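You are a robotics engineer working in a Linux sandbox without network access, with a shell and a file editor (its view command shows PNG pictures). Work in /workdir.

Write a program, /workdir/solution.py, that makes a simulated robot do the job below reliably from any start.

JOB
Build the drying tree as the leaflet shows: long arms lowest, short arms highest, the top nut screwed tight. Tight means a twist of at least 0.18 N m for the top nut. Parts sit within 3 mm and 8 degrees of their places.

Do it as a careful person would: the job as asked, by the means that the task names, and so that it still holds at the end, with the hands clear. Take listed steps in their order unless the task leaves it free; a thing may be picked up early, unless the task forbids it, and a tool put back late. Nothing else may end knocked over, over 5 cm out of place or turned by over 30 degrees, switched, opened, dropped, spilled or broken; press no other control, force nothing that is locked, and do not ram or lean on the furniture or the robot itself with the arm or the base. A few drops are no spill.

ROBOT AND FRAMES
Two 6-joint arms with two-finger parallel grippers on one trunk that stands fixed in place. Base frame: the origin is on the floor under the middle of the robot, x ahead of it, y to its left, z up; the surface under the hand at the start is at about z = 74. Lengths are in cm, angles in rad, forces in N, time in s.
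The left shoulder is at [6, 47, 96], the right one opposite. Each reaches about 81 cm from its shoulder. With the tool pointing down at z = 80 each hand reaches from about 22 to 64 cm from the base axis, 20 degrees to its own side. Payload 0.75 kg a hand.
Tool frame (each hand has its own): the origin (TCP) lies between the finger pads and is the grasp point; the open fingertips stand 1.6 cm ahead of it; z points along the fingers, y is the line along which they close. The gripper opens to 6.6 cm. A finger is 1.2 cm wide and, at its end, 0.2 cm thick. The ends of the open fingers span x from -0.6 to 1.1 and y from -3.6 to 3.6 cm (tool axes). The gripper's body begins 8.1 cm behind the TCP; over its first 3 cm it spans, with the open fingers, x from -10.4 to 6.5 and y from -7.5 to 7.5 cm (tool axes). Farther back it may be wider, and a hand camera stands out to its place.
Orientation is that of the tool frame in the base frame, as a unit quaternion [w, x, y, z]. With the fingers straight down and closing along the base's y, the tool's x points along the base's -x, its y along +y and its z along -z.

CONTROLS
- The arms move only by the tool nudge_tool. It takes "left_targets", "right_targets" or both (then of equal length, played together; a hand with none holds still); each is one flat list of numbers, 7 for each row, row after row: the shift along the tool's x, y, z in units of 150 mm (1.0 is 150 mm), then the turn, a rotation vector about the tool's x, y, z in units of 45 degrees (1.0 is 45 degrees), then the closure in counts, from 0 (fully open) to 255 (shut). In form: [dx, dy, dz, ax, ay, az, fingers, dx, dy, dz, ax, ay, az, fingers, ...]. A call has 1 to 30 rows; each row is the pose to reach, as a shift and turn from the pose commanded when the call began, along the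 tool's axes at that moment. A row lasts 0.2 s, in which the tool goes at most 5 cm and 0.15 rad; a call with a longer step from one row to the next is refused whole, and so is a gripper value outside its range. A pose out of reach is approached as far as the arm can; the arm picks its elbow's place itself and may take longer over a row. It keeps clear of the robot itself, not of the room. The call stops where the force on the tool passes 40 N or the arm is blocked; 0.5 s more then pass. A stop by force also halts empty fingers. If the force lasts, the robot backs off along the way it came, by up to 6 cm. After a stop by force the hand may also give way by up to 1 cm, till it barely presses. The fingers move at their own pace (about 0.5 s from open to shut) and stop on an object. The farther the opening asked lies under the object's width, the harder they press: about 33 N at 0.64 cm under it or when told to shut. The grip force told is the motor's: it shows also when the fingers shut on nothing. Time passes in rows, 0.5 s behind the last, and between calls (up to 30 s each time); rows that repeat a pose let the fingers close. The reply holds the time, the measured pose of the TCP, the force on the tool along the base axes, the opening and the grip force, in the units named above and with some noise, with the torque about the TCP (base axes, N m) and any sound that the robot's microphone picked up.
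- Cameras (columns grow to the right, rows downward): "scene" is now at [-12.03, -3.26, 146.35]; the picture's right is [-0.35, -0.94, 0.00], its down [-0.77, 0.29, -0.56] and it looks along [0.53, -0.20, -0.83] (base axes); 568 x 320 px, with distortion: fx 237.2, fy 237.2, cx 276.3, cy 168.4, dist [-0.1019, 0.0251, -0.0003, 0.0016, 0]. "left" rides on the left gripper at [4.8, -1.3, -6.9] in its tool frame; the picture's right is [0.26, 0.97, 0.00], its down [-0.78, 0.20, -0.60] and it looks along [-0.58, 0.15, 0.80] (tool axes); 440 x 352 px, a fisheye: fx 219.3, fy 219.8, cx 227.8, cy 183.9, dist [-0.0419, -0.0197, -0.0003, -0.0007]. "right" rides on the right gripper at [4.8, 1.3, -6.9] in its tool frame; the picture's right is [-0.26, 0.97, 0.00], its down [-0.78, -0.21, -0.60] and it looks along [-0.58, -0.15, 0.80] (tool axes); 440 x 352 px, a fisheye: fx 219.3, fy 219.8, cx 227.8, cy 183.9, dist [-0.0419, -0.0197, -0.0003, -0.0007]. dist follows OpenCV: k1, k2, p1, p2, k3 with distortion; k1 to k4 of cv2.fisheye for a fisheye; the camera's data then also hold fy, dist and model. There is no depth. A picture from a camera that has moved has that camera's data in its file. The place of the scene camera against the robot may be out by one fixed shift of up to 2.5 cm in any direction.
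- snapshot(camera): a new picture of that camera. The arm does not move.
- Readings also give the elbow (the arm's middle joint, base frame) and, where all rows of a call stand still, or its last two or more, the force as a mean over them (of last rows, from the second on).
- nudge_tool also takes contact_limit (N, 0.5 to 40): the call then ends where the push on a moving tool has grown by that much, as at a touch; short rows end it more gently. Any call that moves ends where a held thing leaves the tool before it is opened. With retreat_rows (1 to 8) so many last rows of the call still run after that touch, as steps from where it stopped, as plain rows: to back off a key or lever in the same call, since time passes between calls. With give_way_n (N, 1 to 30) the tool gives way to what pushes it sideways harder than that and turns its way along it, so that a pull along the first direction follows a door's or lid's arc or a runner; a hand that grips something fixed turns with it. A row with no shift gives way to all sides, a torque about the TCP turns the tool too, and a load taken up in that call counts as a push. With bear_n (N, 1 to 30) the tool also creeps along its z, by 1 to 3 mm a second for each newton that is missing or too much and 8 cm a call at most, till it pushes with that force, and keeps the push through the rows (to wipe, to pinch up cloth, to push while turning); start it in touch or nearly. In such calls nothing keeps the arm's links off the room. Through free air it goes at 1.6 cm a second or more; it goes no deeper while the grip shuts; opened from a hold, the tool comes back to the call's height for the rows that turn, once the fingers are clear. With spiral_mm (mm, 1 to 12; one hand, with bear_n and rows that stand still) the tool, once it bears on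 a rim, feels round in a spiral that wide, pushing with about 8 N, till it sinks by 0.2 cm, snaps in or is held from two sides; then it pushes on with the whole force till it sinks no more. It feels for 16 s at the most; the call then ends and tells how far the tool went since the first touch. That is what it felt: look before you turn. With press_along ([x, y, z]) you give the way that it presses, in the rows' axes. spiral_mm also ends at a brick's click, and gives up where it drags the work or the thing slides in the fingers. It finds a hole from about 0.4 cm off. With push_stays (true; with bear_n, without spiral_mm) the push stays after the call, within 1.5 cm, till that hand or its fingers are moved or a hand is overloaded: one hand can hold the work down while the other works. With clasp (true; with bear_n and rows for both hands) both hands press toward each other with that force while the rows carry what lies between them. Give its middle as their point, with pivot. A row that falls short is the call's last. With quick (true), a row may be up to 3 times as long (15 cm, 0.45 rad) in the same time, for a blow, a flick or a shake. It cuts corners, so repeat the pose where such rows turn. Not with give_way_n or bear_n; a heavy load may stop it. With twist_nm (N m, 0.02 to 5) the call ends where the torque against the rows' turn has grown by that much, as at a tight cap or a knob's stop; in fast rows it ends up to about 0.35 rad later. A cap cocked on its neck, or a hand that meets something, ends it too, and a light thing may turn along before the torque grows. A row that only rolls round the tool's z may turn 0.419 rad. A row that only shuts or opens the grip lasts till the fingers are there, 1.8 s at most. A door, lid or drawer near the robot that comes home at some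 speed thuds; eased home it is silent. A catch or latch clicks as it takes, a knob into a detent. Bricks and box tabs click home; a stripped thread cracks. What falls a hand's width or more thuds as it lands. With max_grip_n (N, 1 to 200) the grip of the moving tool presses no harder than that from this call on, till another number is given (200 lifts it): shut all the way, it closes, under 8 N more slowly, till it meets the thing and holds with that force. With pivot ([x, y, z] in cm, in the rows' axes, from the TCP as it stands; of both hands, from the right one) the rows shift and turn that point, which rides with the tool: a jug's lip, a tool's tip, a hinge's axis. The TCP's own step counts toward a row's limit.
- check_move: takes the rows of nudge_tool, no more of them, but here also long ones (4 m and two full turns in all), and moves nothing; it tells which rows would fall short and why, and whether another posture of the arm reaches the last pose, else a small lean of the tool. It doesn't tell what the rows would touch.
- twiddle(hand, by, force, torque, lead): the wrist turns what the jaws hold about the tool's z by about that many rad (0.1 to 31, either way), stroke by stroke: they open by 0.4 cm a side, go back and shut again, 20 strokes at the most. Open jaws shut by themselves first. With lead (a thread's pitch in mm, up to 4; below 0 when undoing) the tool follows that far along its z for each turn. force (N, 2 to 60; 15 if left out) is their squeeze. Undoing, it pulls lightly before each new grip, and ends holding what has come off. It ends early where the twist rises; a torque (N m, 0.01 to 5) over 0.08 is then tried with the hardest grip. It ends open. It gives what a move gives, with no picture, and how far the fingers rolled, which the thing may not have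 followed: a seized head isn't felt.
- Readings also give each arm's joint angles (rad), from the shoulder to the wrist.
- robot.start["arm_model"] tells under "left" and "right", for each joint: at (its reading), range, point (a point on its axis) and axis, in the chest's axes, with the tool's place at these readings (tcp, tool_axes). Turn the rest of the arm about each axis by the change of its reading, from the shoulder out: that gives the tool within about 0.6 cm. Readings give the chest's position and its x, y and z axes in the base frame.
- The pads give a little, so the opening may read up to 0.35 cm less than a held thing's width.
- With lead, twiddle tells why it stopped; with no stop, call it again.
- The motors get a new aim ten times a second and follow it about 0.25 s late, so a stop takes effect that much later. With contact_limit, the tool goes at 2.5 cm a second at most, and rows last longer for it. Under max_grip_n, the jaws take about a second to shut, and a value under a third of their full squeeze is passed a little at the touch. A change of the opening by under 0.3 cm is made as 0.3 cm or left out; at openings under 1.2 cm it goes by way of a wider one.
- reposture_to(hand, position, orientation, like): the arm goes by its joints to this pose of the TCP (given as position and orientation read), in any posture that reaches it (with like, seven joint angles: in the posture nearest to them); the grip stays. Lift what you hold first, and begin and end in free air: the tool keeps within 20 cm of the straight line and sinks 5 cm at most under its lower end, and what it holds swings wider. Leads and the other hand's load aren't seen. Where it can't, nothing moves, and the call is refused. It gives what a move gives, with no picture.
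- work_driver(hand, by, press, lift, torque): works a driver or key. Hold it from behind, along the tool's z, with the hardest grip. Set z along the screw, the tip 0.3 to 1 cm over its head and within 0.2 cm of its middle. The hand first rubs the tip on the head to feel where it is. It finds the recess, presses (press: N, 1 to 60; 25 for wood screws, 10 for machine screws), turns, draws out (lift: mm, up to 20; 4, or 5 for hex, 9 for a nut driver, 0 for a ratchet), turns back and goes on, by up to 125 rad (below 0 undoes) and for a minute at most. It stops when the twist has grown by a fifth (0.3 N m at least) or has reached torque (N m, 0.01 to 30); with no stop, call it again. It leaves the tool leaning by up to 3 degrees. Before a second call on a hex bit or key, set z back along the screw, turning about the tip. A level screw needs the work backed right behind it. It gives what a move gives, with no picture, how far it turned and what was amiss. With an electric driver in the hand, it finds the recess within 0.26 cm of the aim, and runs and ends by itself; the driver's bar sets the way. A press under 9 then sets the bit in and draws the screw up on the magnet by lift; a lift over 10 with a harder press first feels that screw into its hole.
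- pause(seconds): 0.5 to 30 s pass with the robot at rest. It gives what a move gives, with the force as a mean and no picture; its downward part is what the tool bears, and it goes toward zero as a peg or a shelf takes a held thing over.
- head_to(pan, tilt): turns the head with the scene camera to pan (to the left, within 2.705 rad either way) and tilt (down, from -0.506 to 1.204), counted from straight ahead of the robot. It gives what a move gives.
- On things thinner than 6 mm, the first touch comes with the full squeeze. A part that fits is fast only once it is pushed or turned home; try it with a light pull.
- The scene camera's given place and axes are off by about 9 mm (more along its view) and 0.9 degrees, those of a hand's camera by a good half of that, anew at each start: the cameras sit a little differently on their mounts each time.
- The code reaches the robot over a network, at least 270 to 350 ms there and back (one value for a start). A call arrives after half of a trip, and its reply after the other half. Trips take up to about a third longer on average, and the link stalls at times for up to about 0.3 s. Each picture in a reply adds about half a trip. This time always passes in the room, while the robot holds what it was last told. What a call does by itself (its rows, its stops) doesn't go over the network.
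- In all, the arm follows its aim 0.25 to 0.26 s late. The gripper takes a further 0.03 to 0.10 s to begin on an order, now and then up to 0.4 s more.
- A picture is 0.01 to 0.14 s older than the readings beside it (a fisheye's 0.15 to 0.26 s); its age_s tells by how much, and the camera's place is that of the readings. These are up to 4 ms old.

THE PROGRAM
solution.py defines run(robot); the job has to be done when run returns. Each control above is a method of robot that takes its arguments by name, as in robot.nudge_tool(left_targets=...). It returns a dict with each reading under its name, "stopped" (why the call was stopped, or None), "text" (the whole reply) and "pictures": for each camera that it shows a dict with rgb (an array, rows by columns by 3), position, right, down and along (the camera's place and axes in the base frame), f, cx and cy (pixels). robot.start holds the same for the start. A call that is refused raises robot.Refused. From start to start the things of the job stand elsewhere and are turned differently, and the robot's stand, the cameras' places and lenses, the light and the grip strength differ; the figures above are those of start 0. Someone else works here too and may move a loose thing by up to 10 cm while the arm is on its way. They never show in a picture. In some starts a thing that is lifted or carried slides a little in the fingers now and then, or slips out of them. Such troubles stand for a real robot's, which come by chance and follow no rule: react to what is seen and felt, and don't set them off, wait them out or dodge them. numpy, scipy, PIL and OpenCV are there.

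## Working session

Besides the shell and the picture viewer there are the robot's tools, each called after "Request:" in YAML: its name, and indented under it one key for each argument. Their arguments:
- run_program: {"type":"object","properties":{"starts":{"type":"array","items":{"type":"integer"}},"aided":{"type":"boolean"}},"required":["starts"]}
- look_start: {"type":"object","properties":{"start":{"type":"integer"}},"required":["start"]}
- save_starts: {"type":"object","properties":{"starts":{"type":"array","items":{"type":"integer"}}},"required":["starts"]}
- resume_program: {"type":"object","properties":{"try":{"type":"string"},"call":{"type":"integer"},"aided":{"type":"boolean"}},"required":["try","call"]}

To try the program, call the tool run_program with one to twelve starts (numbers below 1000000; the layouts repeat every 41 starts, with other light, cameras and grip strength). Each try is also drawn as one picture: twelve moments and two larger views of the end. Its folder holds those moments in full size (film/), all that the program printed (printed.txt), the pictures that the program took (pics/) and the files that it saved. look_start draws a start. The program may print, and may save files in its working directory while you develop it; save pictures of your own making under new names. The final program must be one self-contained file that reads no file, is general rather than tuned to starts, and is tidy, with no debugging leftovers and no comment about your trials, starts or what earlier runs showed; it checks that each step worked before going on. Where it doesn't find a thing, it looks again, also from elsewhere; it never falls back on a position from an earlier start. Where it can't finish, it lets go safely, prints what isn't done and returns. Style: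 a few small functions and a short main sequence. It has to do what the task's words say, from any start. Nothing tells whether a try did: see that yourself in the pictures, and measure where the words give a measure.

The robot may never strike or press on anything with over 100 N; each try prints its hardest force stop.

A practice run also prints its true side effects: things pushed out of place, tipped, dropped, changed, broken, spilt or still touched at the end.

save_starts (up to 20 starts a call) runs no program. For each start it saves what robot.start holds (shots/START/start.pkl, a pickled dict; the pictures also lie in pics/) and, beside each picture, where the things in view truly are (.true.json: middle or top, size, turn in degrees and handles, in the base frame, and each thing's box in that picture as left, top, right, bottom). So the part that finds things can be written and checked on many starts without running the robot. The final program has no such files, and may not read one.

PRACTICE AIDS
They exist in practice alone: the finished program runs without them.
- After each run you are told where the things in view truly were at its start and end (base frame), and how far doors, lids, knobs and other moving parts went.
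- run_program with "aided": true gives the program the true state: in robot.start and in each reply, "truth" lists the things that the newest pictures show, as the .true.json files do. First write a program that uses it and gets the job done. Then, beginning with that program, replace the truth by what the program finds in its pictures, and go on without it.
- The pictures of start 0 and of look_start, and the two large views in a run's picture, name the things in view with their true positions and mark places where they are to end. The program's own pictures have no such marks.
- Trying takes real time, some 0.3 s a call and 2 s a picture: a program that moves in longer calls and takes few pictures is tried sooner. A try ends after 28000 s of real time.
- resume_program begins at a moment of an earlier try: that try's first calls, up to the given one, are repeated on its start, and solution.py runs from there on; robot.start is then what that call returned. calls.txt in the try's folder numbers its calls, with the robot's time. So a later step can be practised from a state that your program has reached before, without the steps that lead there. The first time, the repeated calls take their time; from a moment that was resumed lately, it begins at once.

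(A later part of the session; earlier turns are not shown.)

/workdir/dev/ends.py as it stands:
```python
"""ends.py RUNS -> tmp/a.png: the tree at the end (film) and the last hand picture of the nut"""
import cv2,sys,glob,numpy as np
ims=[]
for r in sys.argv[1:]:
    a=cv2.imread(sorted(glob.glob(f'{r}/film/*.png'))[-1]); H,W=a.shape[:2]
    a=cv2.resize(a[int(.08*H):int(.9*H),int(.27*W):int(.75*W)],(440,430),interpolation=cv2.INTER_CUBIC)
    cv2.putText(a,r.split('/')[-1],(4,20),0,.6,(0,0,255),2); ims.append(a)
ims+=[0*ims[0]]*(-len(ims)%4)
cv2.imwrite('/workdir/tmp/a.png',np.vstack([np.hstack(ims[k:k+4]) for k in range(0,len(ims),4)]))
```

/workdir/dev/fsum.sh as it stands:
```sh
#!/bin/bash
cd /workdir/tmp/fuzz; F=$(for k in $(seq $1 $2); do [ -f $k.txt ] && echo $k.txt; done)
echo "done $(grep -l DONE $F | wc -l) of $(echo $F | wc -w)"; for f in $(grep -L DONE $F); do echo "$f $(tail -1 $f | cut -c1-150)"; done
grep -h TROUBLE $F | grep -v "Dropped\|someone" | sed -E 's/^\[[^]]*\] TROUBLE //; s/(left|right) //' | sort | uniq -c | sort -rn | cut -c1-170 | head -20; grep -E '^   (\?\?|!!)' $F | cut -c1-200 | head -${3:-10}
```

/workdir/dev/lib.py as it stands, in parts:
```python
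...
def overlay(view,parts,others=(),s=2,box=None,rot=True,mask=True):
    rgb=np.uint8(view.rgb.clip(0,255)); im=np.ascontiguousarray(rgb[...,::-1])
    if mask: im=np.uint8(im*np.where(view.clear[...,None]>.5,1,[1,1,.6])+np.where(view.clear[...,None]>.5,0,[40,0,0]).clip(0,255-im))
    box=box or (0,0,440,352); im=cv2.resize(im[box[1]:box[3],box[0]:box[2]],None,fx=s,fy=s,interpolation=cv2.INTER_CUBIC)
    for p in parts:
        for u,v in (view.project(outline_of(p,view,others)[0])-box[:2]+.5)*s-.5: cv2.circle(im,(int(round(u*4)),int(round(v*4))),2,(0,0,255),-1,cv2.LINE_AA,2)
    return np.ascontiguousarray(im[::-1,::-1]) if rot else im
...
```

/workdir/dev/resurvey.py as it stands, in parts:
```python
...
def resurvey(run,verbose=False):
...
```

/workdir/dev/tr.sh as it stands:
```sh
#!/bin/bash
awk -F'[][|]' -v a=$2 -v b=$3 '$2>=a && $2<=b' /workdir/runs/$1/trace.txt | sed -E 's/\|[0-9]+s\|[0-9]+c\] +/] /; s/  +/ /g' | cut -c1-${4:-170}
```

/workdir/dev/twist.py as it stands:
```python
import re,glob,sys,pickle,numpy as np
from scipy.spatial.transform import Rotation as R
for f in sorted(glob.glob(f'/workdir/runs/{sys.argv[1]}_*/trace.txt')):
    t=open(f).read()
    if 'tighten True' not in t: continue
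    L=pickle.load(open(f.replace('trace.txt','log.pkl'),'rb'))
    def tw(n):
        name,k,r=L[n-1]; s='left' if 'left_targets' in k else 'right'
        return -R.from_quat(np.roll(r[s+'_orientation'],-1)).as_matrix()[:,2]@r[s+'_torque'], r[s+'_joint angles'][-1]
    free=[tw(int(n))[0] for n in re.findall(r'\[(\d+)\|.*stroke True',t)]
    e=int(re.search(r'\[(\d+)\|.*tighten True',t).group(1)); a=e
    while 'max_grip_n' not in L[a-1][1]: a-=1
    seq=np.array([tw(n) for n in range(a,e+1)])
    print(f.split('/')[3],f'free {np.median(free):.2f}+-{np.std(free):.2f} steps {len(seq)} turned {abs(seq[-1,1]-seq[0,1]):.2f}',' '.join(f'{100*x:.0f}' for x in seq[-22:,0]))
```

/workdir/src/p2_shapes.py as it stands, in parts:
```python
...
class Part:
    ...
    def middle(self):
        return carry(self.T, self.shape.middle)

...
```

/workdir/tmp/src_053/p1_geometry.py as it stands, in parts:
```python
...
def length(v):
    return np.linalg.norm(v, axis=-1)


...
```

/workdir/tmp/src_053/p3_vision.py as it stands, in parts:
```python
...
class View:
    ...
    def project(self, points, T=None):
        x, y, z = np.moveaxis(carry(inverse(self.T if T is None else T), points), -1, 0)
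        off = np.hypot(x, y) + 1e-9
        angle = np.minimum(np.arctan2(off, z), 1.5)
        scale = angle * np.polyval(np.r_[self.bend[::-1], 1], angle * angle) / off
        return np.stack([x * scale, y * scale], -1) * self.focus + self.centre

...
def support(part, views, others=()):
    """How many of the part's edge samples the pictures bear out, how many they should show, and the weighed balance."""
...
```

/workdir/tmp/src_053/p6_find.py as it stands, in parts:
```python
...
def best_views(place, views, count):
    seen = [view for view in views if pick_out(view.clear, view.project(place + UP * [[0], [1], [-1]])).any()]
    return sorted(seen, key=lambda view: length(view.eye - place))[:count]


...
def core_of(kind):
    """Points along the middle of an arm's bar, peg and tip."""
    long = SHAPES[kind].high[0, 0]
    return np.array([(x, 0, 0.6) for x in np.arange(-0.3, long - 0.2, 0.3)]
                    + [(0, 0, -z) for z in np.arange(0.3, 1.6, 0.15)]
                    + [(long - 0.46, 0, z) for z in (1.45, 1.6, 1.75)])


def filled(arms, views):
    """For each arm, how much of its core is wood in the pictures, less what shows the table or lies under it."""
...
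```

Request:
run_program:
  starts: [620,624,633,634,638,639,640,642,644,649]

```text
start 620: the program ran to its end; ended at 2892 s after 1350 calls; force stops 0; side effects: none; picture: runs/053_start620/film.png
truly, at the start (base frame, cm): drying tree foot middle [38.0, -6.8, 76.9], turned 73.0 degrees; drip dish middle [51.0, 14.2, 74.8], turned 70.0 degrees; post middle [48.3, -28.5, 80.1], turned -85.0 degrees; hub middle [56.0, -7.3, 75.0], turned -59.0 degrees; long arm middle [30.3, 15.2, 76.5], turned -17.0 degrees; long arm middle [31.4, -23.6, 76.5], turned -6.0 degrees; long arm middle [31.4, 18.6, 76.5], turned -17.0 degrees; long arm middle [31.0, -27.2, 76.5], turned -6.0 degrees; post middle [60.2, -18.7, 80.1], turned -66.0 degrees; hub middle [70.6, -32.8, 75.0], turned -61.0 degrees; medium arm middle [31.0, 22.5, 76.5], turned -17.0 degrees; medium arm middle [29.1, -30.6, 76.5], turned -6.0 degrees; medium arm middle [32.1, 26.0, 76.5], turned -17.0 degrees; medium arm middle [28.7, -34.2, 76.5], turned -6.0 degrees; threaded top post middle [44.6, -23.1, 79.5], turned -53.0 degrees; hub middle [49.4, -38.1, 75.0], turned 153.0 degrees
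truly, at the end (base frame, cm): drying tree foot middle [30.5, -7.4, 76.9], turned 79.0 degrees; drip dish middle [30.4, -7.4, 76.0], turned 33.0 degrees; post middle [30.5, -7.4, 83.1], turned 169.0 degrees; hub middle [30.5, -7.4, 85.5], turned -146.0 degrees; long arm middle [36.5, -16.4, 86.3], turned -56.0 degrees; long arm middle [24.5, 1.6, 86.3], turned 124.0 degrees; long arm middle [21.5, -13.5, 86.3], turned -146.0 degrees; long arm middle [39.4, -1.4, 86.3], turned 34.0 degrees; post middle [30.5, -7.4, 92.6], turned -54.0 degrees; hub middle [30.5, -7.4, 104.5], turned -54.0 degrees; medium arm middle [32.0, 1.7, 95.8], turned 81.0 degrees; medium arm middle [39.7, -8.9, 95.8], turned -9.0 degrees; medium arm middle [29.0, -16.6, 95.8], turned -99.0 degrees; medium arm middle [21.3, -6.0, 95.8], turned 171.0 degrees; threaded top post middle [30.5, -7.4, 101.5], turned 173.0 degrees; hub middle [30.5, -7.4, 95.0], turned -9.0 degrees
21 parts, tight True {'pecks': 31}
[1350] end; real 5098 s, cpu 261 s, 303 MB

start 624: the program ran to its end; ended at 3112 s after 1474 calls; force stops 0; side effects: none; picture: runs/053_start624/film.png
truly, at the start (base frame, cm): drying tree foot middle [40.8, -5.0, 76.9], turned -90.0 degrees; drip dish middle [58.0, 17.9, 74.8], turned -92.0 degrees; post middle [56.1, -23.8, 80.1], turned -98.0 degrees; hub middle [43.9, -24.5, 75.0], turned -79.0 degrees; long arm middle [35.7, 9.9, 74.6], turned -16.0 degrees; long arm middle [28.2, -24.1, 76.5], turned 10.0 degrees; long arm middle [29.2, 22.7, 76.5], turned 1.0 degrees; long arm middle [43.9, -16.8, 74.6], turned -2.0 degrees; post middle [57.4, -31.6, 80.1], turned -53.0 degrees; hub middle [59.4, -44.2, 75.0], turned -46.0 degrees; medium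 arm middle [27.7, 26.3, 76.5], turned 1.0 degrees; medium arm middle [46.7, -55.4, 74.6], turned 1.0 degrees; medium arm middle [46.6, 28.5, 74.6], turned 90.0 degrees; medium arm middle [28.6, -35.0, 76.5], turned 10.0 degrees; threaded top post middle [48.7, -31.5, 79.5], turned -98.0 degrees; hub middle [47.4, -43.6, 75.0], turned -118.0 degrees
truly, at the end (base frame, cm): drying tree foot middle [30.7, -7.9, 76.9], turned -97.0 degrees; drip dish middle [30.7, -7.9, 76.0], turned 164.0 degrees; post middle [30.7, -7.9, 92.6], turned 131.0 degrees; hub middle [30.7, -7.9, 85.5], turned -52.0 degrees; long arm middle [39.3, -1.3, 86.3], turned 38.0 degrees; long arm middle [22.2, -14.4, 86.3], turned -142.0 degrees; long arm middle [24.2, 0.7, 86.3], turned 128.0 degrees; long arm middle [37.3, -16.4, 86.3], turned -52.0 degrees; post middle [30.7, -7.9, 83.1], turned -6.0 degrees; hub middle [30.7, -7.9, 104.5], turned 41.0 degrees; medium arm middle [31.6, 1.4, 95.8], turned 84.0 degrees; medium arm middle [29.8, -17.1, 95.8], turned -96.0 degrees; medium arm middle [21.5, -7.0, 95.8], turned 174.0 degrees; medium arm middle [40.0, -8.8, 95.8], turned -6.0 degrees; threaded top post middle [30.7, -7.9, 101.5], turned -92.0 degrees; hub middle [30.7, -7.9, 95.0], turned 84.0 degrees
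21 parts, tight True {'pecks': 41}
[1474] end; real 5322 s, cpu 230 s, 304 MB

start 633: the program ran to its end; ended at 3594 s after 1629 calls; force stops 0; side effects: none; picture: runs/053_start633/film.png
truly, at the start (base frame, cm): drying tree foot middle [46.4, -7.1, 76.9], turned -94.0 degrees; drip dish middle [59.8, 19.9, 74.8], turned -179.0 degrees; post middle [62.8, -22.3, 80.1], turned -87.0 degrees; hub middle [53.1, -24.5, 75.0], turned -72.0 degrees; long arm middle [41.1, 7.7, 74.6], turned 5.0 degrees; long arm middle [37.8, -28.0, 76.5], turned -1.0 degrees; long arm middle [42.0, 17.9, 76.5], turned -21.0 degrees; long arm middle [37.7, -31.6, 76.5], turned -1.0 degrees; post middle [54.5, -33.5, 80.1], turned -88.0 degrees; hub middle [48.2, -43.5, 75.0], turned -92.0 degrees; medium arm middle [41.9, 21.8, 76.5], turned -21.0 degrees; medium arm middle [36.1, -35.2, 76.5], turned -1.0 degrees; medium arm middle [43.1, 25.2, 76.5], turned -21.0 degrees; medium arm middle [39.4, -57.7, 74.6], turned 34.0 degrees; threaded top post middle [69.4, -27.8, 79.5], turned -67.0 degrees; hub middle [68.8, -37.6, 75.0], turned 139.0 degrees
truly, at the end (base frame, cm): drying tree foot middle [30.9, -7.8, 76.9], turned -93.0 degrees; drip dish middle [30.9, -7.8, 76.0], turned 93.0 degrees; post middle [30.9, -7.8, 92.6], turned 44.0 degrees; hub middle [30.9, -7.8, 95.0], turned 179.0 degrees; long arm middle [22.9, -15.1, 86.3], turned -138.0 degrees; long arm middle [23.6, 0.2, 86.3], turned 132.0 degrees; long arm middle [38.1, -15.9, 86.3], turned -48.0 degrees; long arm middle [38.9, -0.6, 86.3], turned 42.0 degrees; post middle [30.9, -7.8, 83.1], turned 177.0 degrees; hub middle [30.9, -7.8, 85.5], turned 42.0 degrees; medium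 arm middle [21.6, -7.7, 95.8], turned 179.0 degrees; medium arm middle [31.0, 1.5, 95.8], turned 89.0 degrees; medium arm middle [30.7, -17.2, 95.8], turned -91.0 degrees; medium arm middle [40.2, -8.0, 95.8], turned -1.0 degrees; threaded top post middle [30.9, -7.8, 101.5], turned 91.0 degrees; hub middle [30.9, -7.8, 104.5], turned -135.0 degrees
21 parts, tight True {'pecks': 37}
[1629] end; real 6004 s, cpu 368 s, 415 MB

start 634: the program ran to its end; ended at 3028 s after 1417 calls; force stops 0; side effects: none; picture: runs/053_start634/film.png
truly, at the start (base frame, cm): drying tree foot middle [50.3, -12.5, 76.9], turned 65.0 degrees; drip dish middle [51.8, 17.0, 74.8], turned -179.0 degrees; post middle [52.9, -30.3, 80.1], turned -75.0 degrees; hub middle [32.5, -3.9, 75.0], turned 83.0 degrees; long arm middle [32.9, 4.1, 76.5], turned 0.0 degrees; long arm middle [29.0, -35.3, 76.5], turned 0.0 degrees; long arm middle [32.9, 7.7, 76.5], turned 0.0 degrees; long arm middle [29.0, -38.9, 76.5], turned 0.0 degrees; post middle [54.0, -38.1, 80.1], turned -120.0 degrees; hub middle [45.0, -33.3, 75.0], turned -10.0 degrees; medium arm middle [31.4, 11.3, 76.5], turned 0.0 degrees; medium arm middle [27.5, -42.5, 76.5], turned 0.0 degrees; medium arm middle [31.4, 14.9, 76.5], turned 0.0 degrees; medium arm middle [31.2, -27.9, 74.6], turned 5.0 degrees; threaded top post middle [59.2, -43.5, 79.5], turned -85.0 degrees; hub middle [58.1, -56.8, 75.0], turned 174.0 degrees
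truly, at the end (base frame, cm): drying tree foot middle [31.8, -10.5, 76.9], turned 77.0 degrees; drip dish middle [31.8, -10.5, 76.0], turned -140.0 degrees; post middle [31.8, -10.5, 83.1], turned -14.0 degrees; hub middle [31.8, -10.5, 104.5], turned -147.0 degrees; long arm middle [26.3, -1.2, 86.3], turned 121.0 degrees; long arm middle [37.4, -19.8, 86.3], turned -59.0 degrees; long arm middle [41.1, -5.0, 86.3], turned 31.0 degrees; long arm middle [22.5, -16.0, 86.3], turned -149.0 degrees; post middle [31.8, -10.5, 92.6], turned -147.0 degrees; hub middle [31.8, -10.5, 95.0], turned -13.0 degrees; medium arm middle [29.7, -19.6, 95.8], turned -103.0 degrees; medium arm middle [22.7, -8.5, 95.8], turned 167.0 degrees; medium arm middle [33.9, -1.5, 95.8], turned 77.0 degrees; threaded top post middle [31.8, -10.5, 101.5], turned -100.0 degrees; hub middle [31.8, -10.5, 85.5], turned 31.0 degrees; short arm middle [27.5, -4.0, 105.4], turned 123.0 degrees
21 parts, tight True {'pecks': 25}
[1417] end; real 5288 s, cpu 230 s, 306 MB

start 638: the program ran to its end; ended at 2690 s after 1287 calls; force stops 0; side effects: none; picture: runs/053_start638/film.png
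truly, at the start (base frame, cm): drying tree foot middle [36.4, -9.3, 76.9], turned 120.0 degrees; drip dish middle [58.1, 1.9, 74.8], turned 173.0 degrees; post middle [63.3, -29.6, 80.1], turned -96.0 degrees; hub middle [49.7, -30.7, 75.0], turned 84.0 degrees; long arm middle [35.7, 6.2, 76.5], turned -4.0 degrees; long arm middle [33.1, -41.3, 76.5], turned 12.0 degrees; long arm middle [52.3, 21.5, 74.6], turned 98.0 degrees; long arm middle [33.9, -44.8, 76.5], turned 12.0 degrees; post middle [66.1, -38.1, 80.1], turned -91.0 degrees; hub middle [60.5, -22.4, 75.0], turned -44.0 degrees; medium arm middle [34.7, 13.5, 76.5], turned -4.0 degrees; medium arm middle [33.1, -48.6, 76.5], turned 12.0 degrees; medium arm middle [35.0, 17.1, 76.5], turned -4.0 degrees; medium arm middle [33.9, -52.1, 76.5], turned 12.0 degrees; threaded top post middle [59.2, -51.7, 79.5], turned -73.0 degrees; hub middle [49.0, -51.8, 75.0], turned -84.0 degrees
truly, at the end (base frame, cm): drying tree foot middle [30.6, -7.6, 76.9], turned 127.0 degrees; drip dish middle [30.6, -7.5, 76.0], turned 122.0 degrees; post middle [30.7, -7.6, 83.1], turned 36.0 degrees; hub middle [30.6, -7.6, 85.5], turned -99.0 degrees; long arm middle [32.3, 3.1, 86.3], turned 81.0 degrees; long arm middle [28.9, -18.3, 86.3], turned -99.0 degrees; long arm middle [20.0, -5.9, 86.2], turned 171.0 degrees; long arm middle [41.3, -9.4, 86.3], turned -9.0 degrees; post middle [30.7, -7.6, 92.6], turned -96.0 degrees; hub middle [30.7, -7.6, 104.5], turned -6.0 degrees; medium arm middle [38.0, -2.0, 95.8], turned 37.0 degrees; medium arm middle [25.0, -0.2, 95.8], turned 127.0 degrees; medium arm middle [36.2, -15.1, 95.8], turned -53.0 degrees; medium arm middle [23.2, -13.3, 95.8], turned -143.0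 degrees; threaded top post middle [30.7, -7.6, 101.5], turned -49.0 degrees; hub middle [30.6, -7.6, 95.0], turned -53.0 degrees
21 parts, tight True {'pecks': 23}
[1287] end; real 4786 s, cpu 201 s, 303 MB

start 639: the program ran to its end; ended at 2940 s after 1413 calls; force stops 0; side effects: none; picture: runs/053_start639/film.png
truly, at the start (base frame, cm): drying tree foot middle [49.9, 0.7, 76.9], turned -79.0 degrees; drip dish middle [56.3, 20.0, 74.8], turned -90.0 degrees; post middle [58.2, -17.0, 80.1], turned -129.0 degrees; hub middle [49.6, -16.3, 75.0], turned -103.0 degrees; long arm middle [36.5, 17.0, 76.5], turned 0.0 degrees; long arm middle [30.7, -19.8, 74.6], turned 4.0 degrees; long arm middle [28.6, 2.7, 74.6], turned -88.0 degrees; long arm middle [36.5, -30.6, 76.5], turned 0.0 degrees; post middle [63.8, -17.4, 80.1], turned -116.0 degrees; hub middle [52.1, -27.5, 75.0], turned -73.0 degrees; medium arm middle [35.0, 24.2, 76.5], turned 0.0 degrees; medium arm middle [35.0, -34.2, 76.5], turned 0.0 degrees; medium arm middle [35.0, 27.8, 76.5], turned 0.0 degrees; medium arm middle [31.3, -55.1, 74.6], turned -14.0 degrees; threaded top post middle [72.9, -25.3, 79.5], turned -66.0 degrees; hub middle [63.2, -44.8, 75.0], turned 60.0 degrees
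truly, at the end (base frame, cm): drying tree foot middle [31.5, -8.1, 76.9], turned -100.0 degrees; drip dish middle [31.5, -8.1, 76.0], turned -128.0 degrees; post middle [31.4, -8.1, 83.1], turned -9.0 degrees; hub middle [31.4, -8.1, 95.0], turned -96.0 degrees; long arm middle [25.1, 0.7, 86.3], turned 126.0 degrees; long arm middle [37.8, -16.8, 86.3], turned -54.0 degrees; long arm middle [22.7, -14.4, 86.3], turned -144.0 degrees; long arm middle [40.2, -1.7, 86.3], turned 36.0 degrees; post middle [31.4, -8.1, 92.6], turned -52.0 degrees; hub middle [31.4, -8.0, 85.5], turned 36.0 degrees; medium arm middle [22.2, -7.1, 95.8], turned 174.0 degrees; medium arm middle [30.4, -17.3, 95.8], turned -96.0 degrees; medium arm middle [32.4, 1.2, 95.8], turned 84.0 degrees; medium arm middle [40.7, -9.1, 95.8], turned -6.0 degrees; threaded top post middle [31.4, -8.1, 101.5], turned 85.0 degrees; hub middle [31.4, -8.1, 104.5], turned -52.0 degrees
21 parts, tight True {'pecks': 27}
[1413] end; real 5228 s, cpu 208 s, 304 MB

start 640: the program ran to its end; ended at 2984 s after 1405 calls; force stops 0; side effects: none; picture: runs/053_start640/film.png
truly, at the start (base frame, cm): drying tree foot middle [41.6, -12.2, 76.9], turned -108.0 degrees; drip dish middle [60.7, 7.1, 74.8], turned 91.0 degrees; post middle [54.8, -18.5, 80.1], turned -103.0 degrees; hub middle [65.6, -16.9, 75.0], turned -12.0 degrees; long arm middle [59.3, 26.9, 74.6], turned 121.0 degrees; long arm middle [41.5, -27.0, 76.5], turned 0.0 degrees; long arm middle [40.7, 18.7, 76.5], turned -9.0 degrees; long arm middle [41.5, -30.6, 76.5], turned 0.0 degrees; post middle [63.4, -28.4, 80.1], turned -101.0 degrees; hub middle [58.8, -36.9, 75.0], turned 178.0 degrees;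 medium arm middle [39.8, 22.5, 76.5], turned -9.0 degrees; medium arm middle [40.0, -34.2, 76.5], turned 0.0 degrees; medium arm middle [40.4, 26.0, 76.5], turned -9.0 degrees; medium arm middle [40.0, -37.8, 76.5], turned 0.0 degrees; threaded top post middle [55.5, -25.9, 79.5], turned -103.0 degrees; hub middle [70.9, -44.6, 75.0], turned 58.0 degrees
truly, at the end (base frame, cm): drying tree foot middle [31.0, -7.7, 76.9], turned -107.0 degrees; drip dish middle [31.0, -7.6, 76.0], turned 14.0 degrees; post middle [31.0, -7.7, 83.1], turned 73.0 degrees; hub middle [31.0, -7.7, 104.5], turned 31.0 degrees; long arm middle [21.4, -12.8, 86.3], turned -152.0 degrees; long arm middle [36.0, -17.2, 86.3], turned -62.0 degrees; long arm middle [25.9, 1.8, 86.3], turned 118.0 degrees; long arm middle [40.5, -2.6, 86.3], turned 28.0 degrees; post middle [31.0, -7.7, 92.6], turned -150.0 degrees; hub middle [31.0, -7.7, 85.5], turned 28.0 degrees; medium arm middle [39.9, -10.2, 95.8], turned -16.0 degrees; medium arm middle [22.0, -5.1, 95.8], turned 164.0 degrees; medium arm middle [28.4, -16.6, 95.8], turned -106.0 degrees; medium arm middle [33.5, 1.3, 95.8], turned 74.0 degrees; threaded top post middle [31.0, -7.7, 101.5], turned -13.0 degrees; hub middle [31.0, -7.7, 95.0], turned -16.0 degrees
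21 parts, tight True {'pecks': 28, 'troubles': 1}
[1405] end; real 5192 s, cpu 234 s, 306 MB

start 642: the program ran to its end; ended at 3557 s after 1624 calls; force stops 0; side effects: none; picture: runs/053_start642/film.png
truly, at the start (base frame, cm): drying tree foot middle [53.9, -11.2, 76.9], turned -90.0 degrees; drip dish middle [57.0, 21.0, 74.8], turned -112.0 degrees; post middle [65.2, -13.7, 80.1], turned -116.0 degrees; hub middle [59.9, 3.0, 75.0], turned 3.0 degrees; long arm middle [35.1, 18.8, 76.5], turned 0.0 degrees; long arm middle [35.2, -27.8, 76.5], turned 4.0 degrees; long arm middle [31.8, 9.4, 74.6], turned 23.0 degrees; long arm middle [35.5, -31.4, 76.5], turned 4.0 degrees; post middle [49.9, -24.4, 80.1], turned -77.0 degrees; hub middle [39.2, -7.2, 75.0], turned -86.0 degrees; medium arm middle [36.9, 6.5, 74.6], turned 26.0 degrees; medium arm middle [34.2, -35.1, 76.5], turned 4.0 degrees; medium arm middle [42.9, 42.0, 74.6], turned 146.0 degrees; medium arm middle [34.4, -38.7, 76.5], turned 4.0 degrees; threaded top post middle [62.2, -37.3, 79.5], turned -106.0 degrees; hub middle [51.0, -35.1, 75.0], turned 155.0 degrees
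truly, at the end (base frame, cm): drying tree foot middle [31.3, -9.6, 76.9], turned -94.0 degrees; drip dish middle [31.3, -9.6, 76.0], turned -115.0 degrees; post middle [31.3, -9.6, 92.6], turned 44.0 degrees; hub middle [31.2, -9.6, 85.5], turned -48.0 degrees; long arm middle [24.0, -1.6, 86.3], turned 132.0 degrees; long arm middle [39.3, -2.4, 86.3], turned 42.0 degrees; long arm middle [23.2, -16.8, 86.3], turned -138.0 degrees; long arm middle [38.5, -17.7, 86.3], turned -48.0 degrees; post middle [31.3, -9.6, 83.1], turned -94.0 degrees; hub middle [31.3, -9.6, 104.5], turned -47.0 degrees; medium arm middle [31.6, -0.3, 95.8], turned 88.0 degrees; medium arm middle [40.6, -10.1, 95.8], turned -2.0 degrees; medium arm middle [30.9, -19.0, 95.8], turned -92.0 degrees; medium arm middle [22.0, -9.3, 95.8], turned 178.0 degrees; threaded top post middle [31.3, -9.6, 101.5], turned -89.0 degrees; hub middle [31.3, -9.6, 95.0], turned 88.0 degrees
21 parts, tight True {'pecks': 25, 'troubles': 1}
[1624] end; real 5889 s, cpu 387 s, 415 MB

start 644: the program ran to its end; ended at 3237 s after 1557 calls; force stops 0; side effects: none; picture: runs/053_start644/film.png
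truly, at the start (base frame, cm): drying tree foot middle [41.4, -8.4, 76.9], turned 178.0 degrees; drip dish middle [53.7, 18.4, 74.8], turned -60.0 degrees; post middle [54.3, -24.5, 80.1], turned -115.0 degrees; hub middle [54.5, -1.3, 75.0], turned -85.0 degrees; long arm middle [31.2, 15.1, 76.5], turned 5.0 degrees; long arm middle [24.2, -9.5, 74.6], turned 107.0 degrees; long arm middle [32.5, 6.5, 74.6], turned -8.0 degrees; long arm middle [32.7, -27.7, 76.5], turned -1.0 degrees; post middle [54.7, -30.1, 80.1], turned -101.0 degrees; hub middle [46.0, -36.3, 75.0], turned 0.0 degrees; medium arm middle [29.1, 22.2, 76.5], turned 5.0 degrees; medium arm middle [31.1, -31.3, 76.5], turned -1.0 degrees; medium arm middle [28.8, 25.7, 76.5], turned 5.0 degrees; medium arm middle [31.1, -34.9, 76.5], turned -1.0 degrees; threaded top post middle [56.6, -35.2, 79.5], turned -94.0 degrees; hub middle [62.1, -46.4, 75.0], turned 177.0 degrees
truly, at the end (base frame, cm): drying tree foot middle [31.0, -7.9, 76.9], turned 172.0 degrees; drip dish middle [31.0, -7.8, 76.0], turned 174.0 degrees; post middle [31.0, -8.0, 92.6], turned -51.0 degrees; hub middle [31.0, -8.0, 85.5], turned -144.0 degrees; long arm middle [37.3, -16.7, 86.3], turned -54.0 degrees; long arm middle [22.2, -14.3, 86.3], turned -144.0 degrees; long arm middle [39.7, -1.6, 86.3], turned 36.0 degrees; long arm middle [24.6, 0.8, 86.3], turned 126.0 degrees; post middle [31.0, -8.0, 83.1], turned -98.0 degrees; hub middle [31.0, -8.0, 95.0], turned 174.0 degrees; medium arm middle [21.7, -6.9, 95.8], turned 174.0 degrees; medium arm middle [32.0, 1.3, 95.8], turned 84.0 degrees; medium arm middle [29.9, -17.2, 95.8], turned -96.0 degrees; medium arm middle [40.2, -9.0, 95.8], turned -6.0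 degrees; threaded top post middle [31.0, -8.0, 101.5], turned -4.0 degrees; hub middle [31.0, -8.0, 104.5], turned -51.0 degrees
21 parts, tight True {'pecks': 39, 'troubles': 1}
[1557] end; real 5415 s, cpu 244 s, 306 MB

start 649: the program ran to its end; ended at 3255 s after 1548 calls; force stops 0; side effects: none; picture: runs/053_start649/film.png
truly, at the start (base frame, cm): drying tree foot middle [48.4, 0.5, 76.9], turned 136.0 degrees; drip dish middle [48.7, 44.4, 74.8], turned 158.0 degrees; post middle [48.1, -20.5, 80.1], turned -110.0 degrees; hub middle [25.8, -5.9, 75.0], turned 135.0 degrees; long arm middle [31.5, 27.0, 76.5], turned 0.0 degrees; long arm middle [28.9, -14.6, 76.5], turned 3.0 degrees; long arm middle [30.4, 17.1, 74.6], turned 2.0 degrees; long arm middle [29.1, -18.2, 76.5], turned 3.0 degrees; post middle [57.9, -20.7, 80.1], turned -78.0 degrees; hub middle [50.3, -42.5, 75.0], turned -58.0 degrees; medium arm middle [30.0, 34.2, 76.5], turned 0.0 degrees; medium arm middle [43.8, -30.5, 74.6], turned 142.0 degrees; medium arm middle [30.0, 37.8, 76.5], turned 0.0 degrees; medium arm middle [27.9, -25.5, 76.5], turned 3.0 degrees; threaded top post middle [55.8, -27.9, 79.5], turned -118.0 degrees; hub middle [63.2, -34.1, 75.0], turned 95.0 degrees
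truly, at the end (base frame, cm): drying tree foot middle [31.3, 7.9, 76.9], turned 146.0 degrees; drip dish middle [31.2, 7.8, 76.0], turned -59.0 degrees; post middle [31.3, 7.9, 83.1], turned 146.0 degrees; hub middle [31.3, 7.9, 85.5], turned -170.0 degrees; long arm middle [41.9, 9.8, 86.3], turned 10.0 degrees; long arm middle [20.7, 6.0, 86.3], turned -170.0 degrees; long arm middle [29.4, 18.6, 86.3], turned 100.0 degrees; long arm middle [33.3, -2.7, 86.3], turned -80.0 degrees; post middle [31.3, 7.9, 92.6], turned 13.0 degrees; hub middle [31.3, 7.9, 95.0], turned 57.0 degrees; medium arm middle [39.1, 2.8, 95.8], turned -33.0 degrees; medium arm middle [36.4, 15.7, 95.8], turned 57.0 degrees; medium arm middle [23.5, 13.0, 95.8], turned 147.0 degrees; medium arm middle [26.1, 0.2, 95.8], turned -123.0 degrees; threaded top post middle [31.3, 7.9, 101.4], turned 60.0 degrees; hub middle [31.3, 7.9, 104.5], turned -167.0 degrees
21 parts, tight True {'pecks': 40, 'troubles': 1}
[1548] end; real 5506 s, cpu 285 s, 304 MB
```

```bash
cd /workdir; grep TROUBLE runs/053_*/trace.txt | cut -c1-220; python3 dev/twist.py 053; python3 dev/ends.py runs/053_*; dev/fsum.sh 202 250 4; pgrep -f fuzz.py | wc -l; diff -r src tmp/src_053 && echo same
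```

```text
runs/053_start640/trace.txt:[884|1829s|178c] TROUBLE Lost: the hub is not where it was seen  <build add_part fetch lift take_from_table take examine find_near>
runs/053_start642/trace.txt:[1236|2644s|340c] TROUBLE Trouble: no short arm has been found  <build add_part fetch>
runs/053_start644/trace.txt:[490|1034s|121c] TROUBLE Lost: the long arm is not where it was seen  <build add_part fetch lift take_from_table take examine find_near>
runs/053_start649/trace.txt:[813|1687s|207c] TROUBLE Lost: the medium arm is not where it was seen  <build add_part fetch lift take_from_table take examine find_near>
053_start620 free 0.09+-0.02 steps 28 turned 0.39 25 22 27 26 27 31 30 28 33 33 33 29 39 35 33 38 42 36 43 41 42 48
053_start624 free 0.07+-0.02 steps 25 turned 0.35 8 11 10 15 20 22 27 25 37 27 29 30 37 33 31 36 39 40 39 39 42 43
053_start633 free 0.10+-0.02 steps 25 turned 0.34 14 15 19 20 26 25 28 27 31 31 30 35 33 35 34 36 36 38 43 42 46 44
053_start634 free 0.10+-0.01 steps 20 turned 0.27 -0 5 13 16 17 18 26 29 26 32 38 38 41 41 40 43 44 42 48 48
053_start638 free 0.09+-0.02 steps 24 turned 0.33 7 11 12 18 16 23 24 24 27 34 33 36 37 38 39 38 41 41 44 41 46 44
053_start639 free 0.09+-0.02 steps 34 turned 0.48 21 28 27 36 33 34 36 32 31 34 39 40 40 36 42 38 45 39 38 39 45 45
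053_start640 free 0.10+-0.02 steps 27 turned 0.37 17 22 27 25 26 29 25 29 29 33 33 37 31 38 36 42 41 45 41 41 43 52
053_start642 free 0.10+-0.04 steps 27 turned 0.37 12 17 23 19 28 29 29 34 33 34 34 38 38 36 32 42 41 39 38 39 42 48
053_start644 free 0.10+-0.02 steps 23 turned 0.32 12 7 16 17 20 23 23 22 31 27 28 29 32 33 34 33 38 35 34 39 41 43
053_start649 free 0.11+-0.02 steps 24 turned 0.33 9 13 16 22 22 23 27 26 25 31 26 31 33 34 35 37 40 37 38 39 43 44
done 49 of 49
      1 NoWay: the short arm cannot be taken as it lies now  <build add_part fetch lift take_from_table take before>
211.txt:   !! clearance 1.14 -0.32 -0.32 line_up
212.txt:   !! clearance 1.38 -0.15 -0.15 line_up
0
same
```

View /workdir/tmp/a.png

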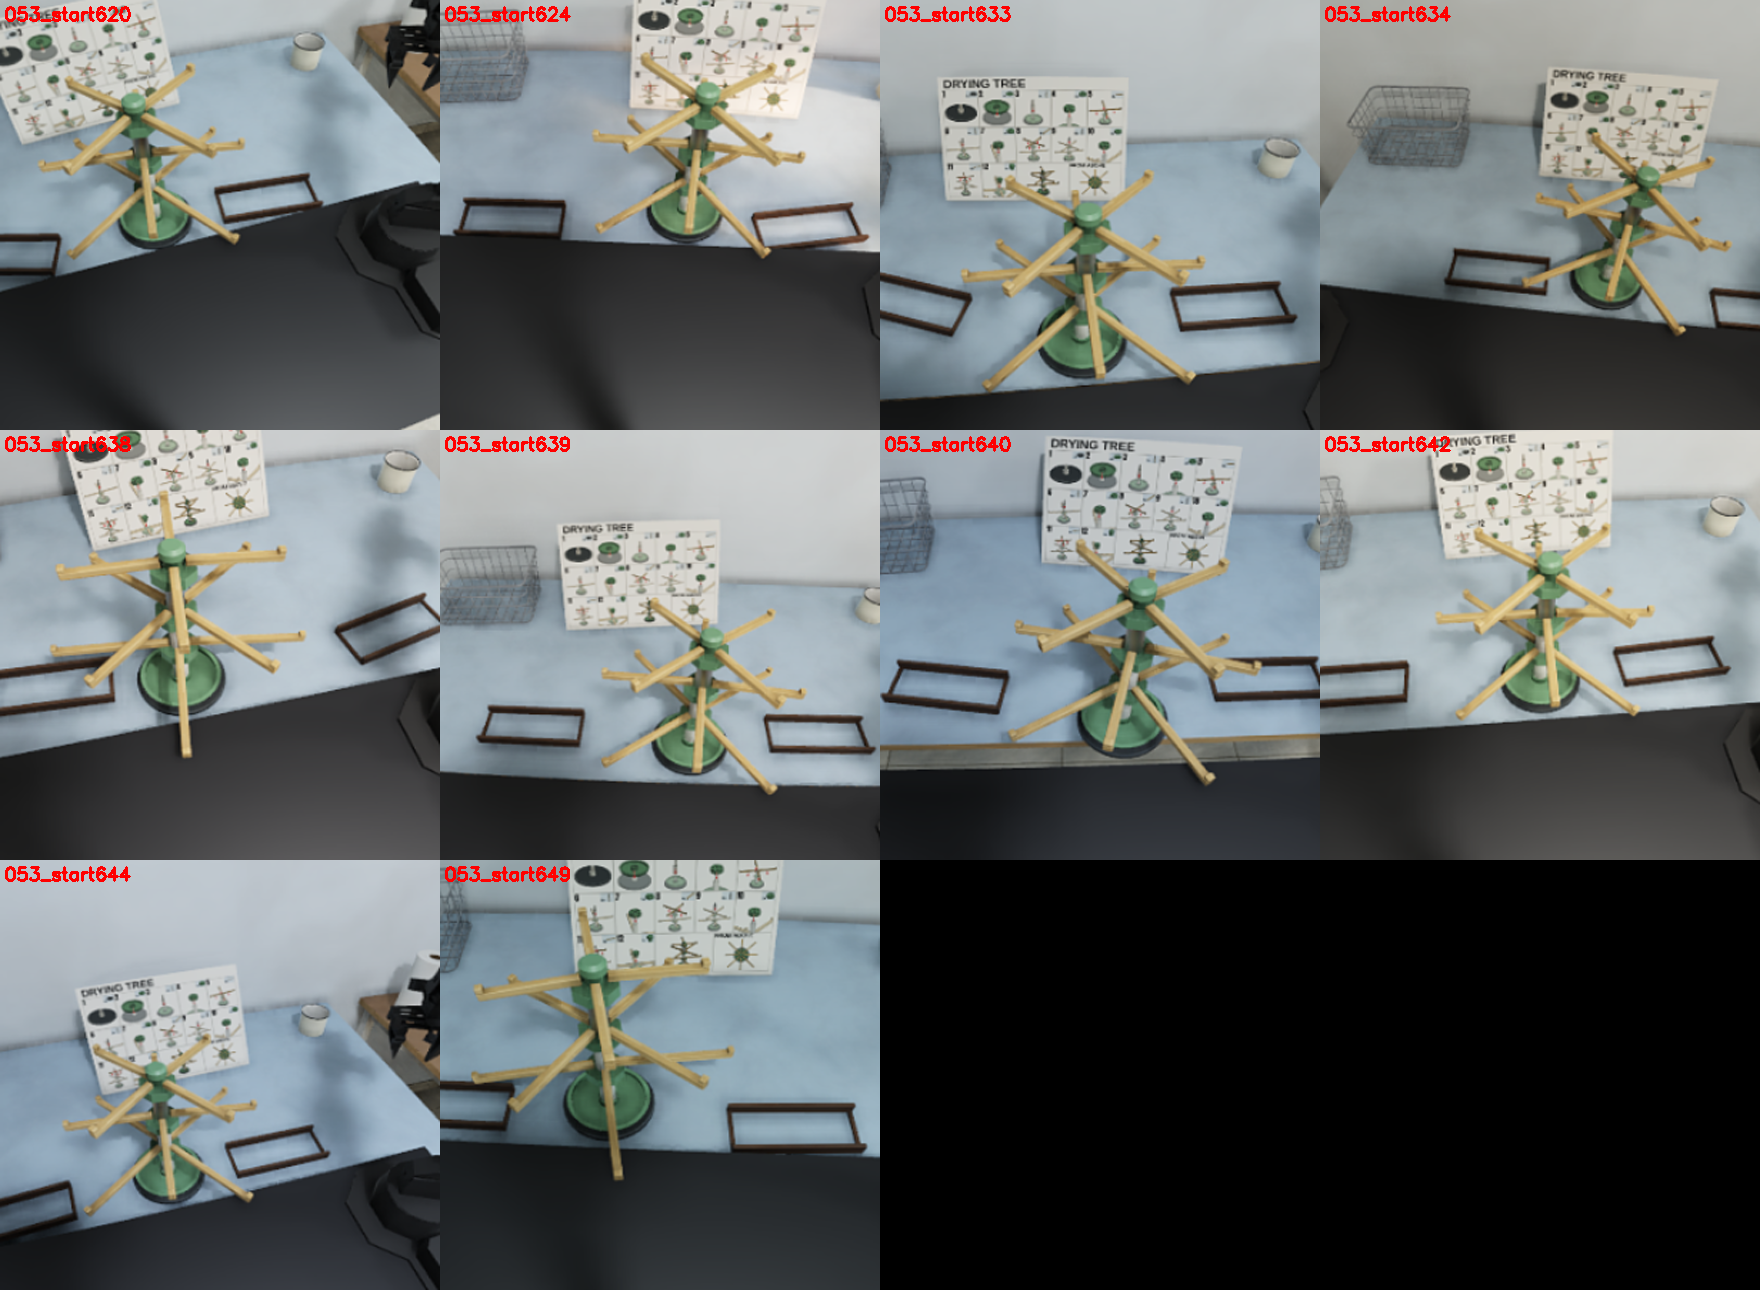

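```bash
cd /workdir && head -3 runs/053_start642/trace.txt | cut -c1-150; dev/tr.sh 053_start642 1236 1330 150 | head -14; grep -h "surveyed" runs/0{46,48,49,51,52,53}_*/trace.txt | sed -E 's/^\[([0-9]+)\|[^]]*\]/\1/' | awk '{n=int($1/10)*10; $1=""; print n, $0}' | sort -n | uniq -c; for r in 640:884:930 644:490:540 649:813:860; do IFS=: read a b c <<<"$r"; dev/tr.sh 053_start$a $((b-10)) $c 130 | grep "take \|TROUBLE"; done
```

```text
[155|429s|198c] surveyed, missing {'short arm': 1}
[155|429s|198c] 1 foot
[155|429s|207c]   site [31.25 -9.75 -0.2 ] from [ 53.63 -11.96  -0.03]
[1236] height left 0.17 share 0.64 views 3
[1236] 20 short arm
[1236] TROUBLE Trouble: no short arm has been found <build add_part fetch>
[1302] tree moved [-0.01 -0.34 -0.26] [-0.1 -0.6 2.7] share 0.70/5
[1302] looked again, missing {}
[1302] 20 short arm
[1302] take short arm@32,-59,74(up 0.0) right tilt 11 w1.2 - at [8.8 0.2 0.6]
[1304] near short arm [-0.05 -0.06 -0.12] [ 0.3 -0.3 -0.2] share 0.84/1
[1308] near short arm [-0.05 0.16 0. ] [ 0. 0.1 -0.1] share 0.83/3
[1311] near short arm [0.01 0.01 0. ] [ 0.2 -0. -0.1] share 0.85/4
[1314] taken pad off [-0.07 0.15 0. ] turn [ 0. -1.1 0. ] w 1.11
[1316] hold share 0.82/1 pad [-0.12 -0.04 -0.02] turn [ 0. 1.9 -0.3] w 1.11
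[1322] hold share 0.49/1 pad [-0. -0.02 0.01] turn [-0. 0.2 0.3] w 1.11
[1322] take short arm@31,16,118(up -1.0) left tilt 23 w1.2 - at [ 5.5 -0. 0.3]
     14 80  surveyed, missing {}
     38 90  surveyed, missing {}
      1 120  surveyed, missing {}
      1 140  surveyed, missing {}
      1 150  surveyed, missing {'short arm': 1}
      2 150  surveyed, missing {}
[877] take hub@65,-17,75 right tilt 34 w5.9 fit at [ 0. -0. 1.1]
[884] TROUBLE Lost: the hub is not where it was seen <build add_part fetch lift take_from_table take examine find_near>
[907] take hub@64,-10,75 right tilt 34 w5.9 fit at [0. 0. 1.1]
[485] take long arm@50,-43,75(up 0.0) right tilt 0 w1.2 - at [3. 0.2 0.6]
[490] TROUBLE Lost: the long arm is not where it was seen <build add_part fetch lift take_from_table take examine find_near>
[510] take long arm@43,-44,75(up 0.0) right tilt 0 w1.2 - at [5.5 0.3 0.6]
[530] take long arm@36,25,95(up -1.0) left tilt 12 w1.2 - at [11.5 -0. 0.4]
[807] take medium arm@44,-31,75(up -0.0) right tilt 1 w1.2 - at [11.8 0.2 0.6]
[813] TROUBLE Lost: the medium arm is not where it was seen <build add_part fetch lift take_from_table take examine find_near>
[829] take medium arm@39,-37,75(up 0.0) right tilt 0 w1.2 - at [8.5 0.2 0.6]
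[847] take medium arm@42,-7,92(up 0.9) left tilt 27 w1.2 fit at [0.5 0. 0.8]
```

```bash
cd /workdir && cat > tmp/s642.py <<'E'
import sys; sys.argv=sys.argv[:1]
exec(open('/workdir/dev/resurvey.py').read())
KEEP={}
_o=obstacles
def obstacles(v,p): KEEP['v']=v; return _o(v,p)
_b=bars
def bars(s,h):
    for a,b in _b(s,h):
        KEEP['on']=length((a+b)[:2]/2-(32,-59))<8
        if KEEP['on']: print('bar',a,b)
        yield a,b
_l=likeliest
def likeliest(g,v,k,*a):
    r=_l(g,v,k,*a)
    if 'arm' in r.kind and KEEP['on']:
        vs=best_views(r.middle,v,8); print('   ',len(g),r.kind,r.middle,r.T[:3,2],'share',round(r.share,2),'wood',(filled([r],vs)[0]/len(core_of(r.kind))).round(2),support(r,vs,k))
    return r
_a=arms_along
def arms_along(m,w,v):
    r=_a(m,w,v)
    if KEEP['on']: print('  along',m,w,len(r))
    return r
sc,old,used=resurvey('053_start642'); print(used)
vs=best_views(np.array([32,-59,74.6]),KEEP['v'],8); ims=[]
for v in vs:
    u=np.clip(v.project(np.array([32,-59,74.6])),(70,70),(370,282)).astype(int); ims.append(overlay(v,sc.parts,s=3,box=(u[0]-70,u[1]-70,u[0]+70,u[1]+70)))
cv2.imwrite('/workdir/tmp/a.png',np.vstack([np.hstack(ims[:4]),np.hstack(ims[4:])]))
print([np.degrees(h.offset).round(1) for h in sc.hands],[ (p.kind,p.middle.round(1)) for p in sc.parts if p.middle[1]<-30])
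E
export OMP_NUM_THREADS=1 OPENBLAS_NUM_THREADS=1; python3 tmp/s642.py 2>&1 | cut -c1-400 | tail -60
```

```text
bar [ 38.05 -58.37  75.18] [ 25.99 -60.75  74.36]
  along [ 32.02 -59.56  74.77] [-0.98 -0.19 -0.07] 27
  along [ 31.96 -59.63  74.6 ] [ 0.98  0.19 -0.  ] 26
    5 short arm [ 31.89 -59.19  74.6 ] [ 0.19 -0.98  0.  ] share 0.0 wood 0.33 [1347.9  1824.    119.86]
bar [ 38.04 -58.19  74.8 ] [ 25.96 -60.6   74.66]
  along [ 32.   -59.4   74.73] [-0.98 -0.2  -0.01] 36
  along [ 32.02 -59.62  74.57] [-0.98 -0.19 -0.  ] 24
    5 short arm [ 31.89 -59.19  74.58] [ 0.19 -0.98  0.  ] share 0.0 wood 0.35 [1345.02 1824.    119.37]
bar [ 38.05 -58.2   75.12] [ 25.98 -60.7   74.36]
  along [ 32.01 -59.45  74.74] [-0.98 -0.2  -0.06] 27
  along [ 31.99 -59.55  74.61] [0.98 0.19 0.  ] 36
    5 short arm [ 31.91 -59.11  74.62] [ 0.19 -0.98  0.  ] share 0.0 wood 0.41 [1369.83 1832.    123.22]
bar [ 25.97 -60.69  74.58] [ 38.09 -58.41  74.88]
  along [ 32.03 -59.55  74.73] [0.98 0.18 0.02] 30
  along [ 31.99 -59.55  74.62] [0.98 0.19 0.  ] 36
    5 short arm [ 31.91 -59.11  74.62] [ 0.19 -0.98  0.  ] share 0.0 wood 0.41 [1370.14 1832.    123.07]
bar [ 38.08 -58.42  74.87] [ 25.97 -60.69  74.6 ]
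  along [ 32.02 -59.55  74.74] [-0.98 -0.18 -0.02] 32
  along [ 32.02 -59.54  74.64] [ 0.98  0.19 -0.  ] 36
    5 short arm [ 31.93 -59.1   74.64] [ 0.19 -0.98  0.  ] share 0.0 wood 0.47 [1323.69 1718.    121.93]
bar [ 38.07 -58.34  74.85] [ 25.95 -60.56  74.71]
  along [ 32.01 -59.45  74.78] [-0.98 -0.18 -0.01] 36
  along [ 32.02 -59.53  74.64] [ 0.98  0.19 -0.  ] 36
    5 short arm [ 31.93 -59.1   74.64] [ 0.19 -0.98  0.  ] share 0.0 wood 0.47 [1324.6  1718.    122.19]
[{'foot': 1, 'dish': 1, 'post': 2, 'hub': 3, 'long arm': 4, 'medium arm': 4, 'top post': 1, 'short arm': 4, 'nut': 1}, {'post': 2, 'long arm': 4, 'medium arm': 4, 'top post': 1, 'short arm': 4, 'nut': 1}, {'long arm': 4, 'medium arm': 4, 'short arm': 4}, {'long arm': 4, 'medium arm': 4, 'short arm': 4}]
[array([ 0.7, -0.2, -0.5, -0.3, -0.6, -4.6]), array([-0.4,  0.2, -0.9, -2. ,  3.8, -0.1])] [('hub', array([ 50.4, -35.9,  75. ])), ('nut', array([ 73.3, -39.2,  75.8])), ('top post', array([ 61.6, -38.3,  79.4])), ('medium arm', array([ 33.5, -35.7,  76.6])), ('long arm', array([ 34.9, -32. ,  76.6])), ('medium arm', array([ 33.7, -39.3,  76.6]))]
```

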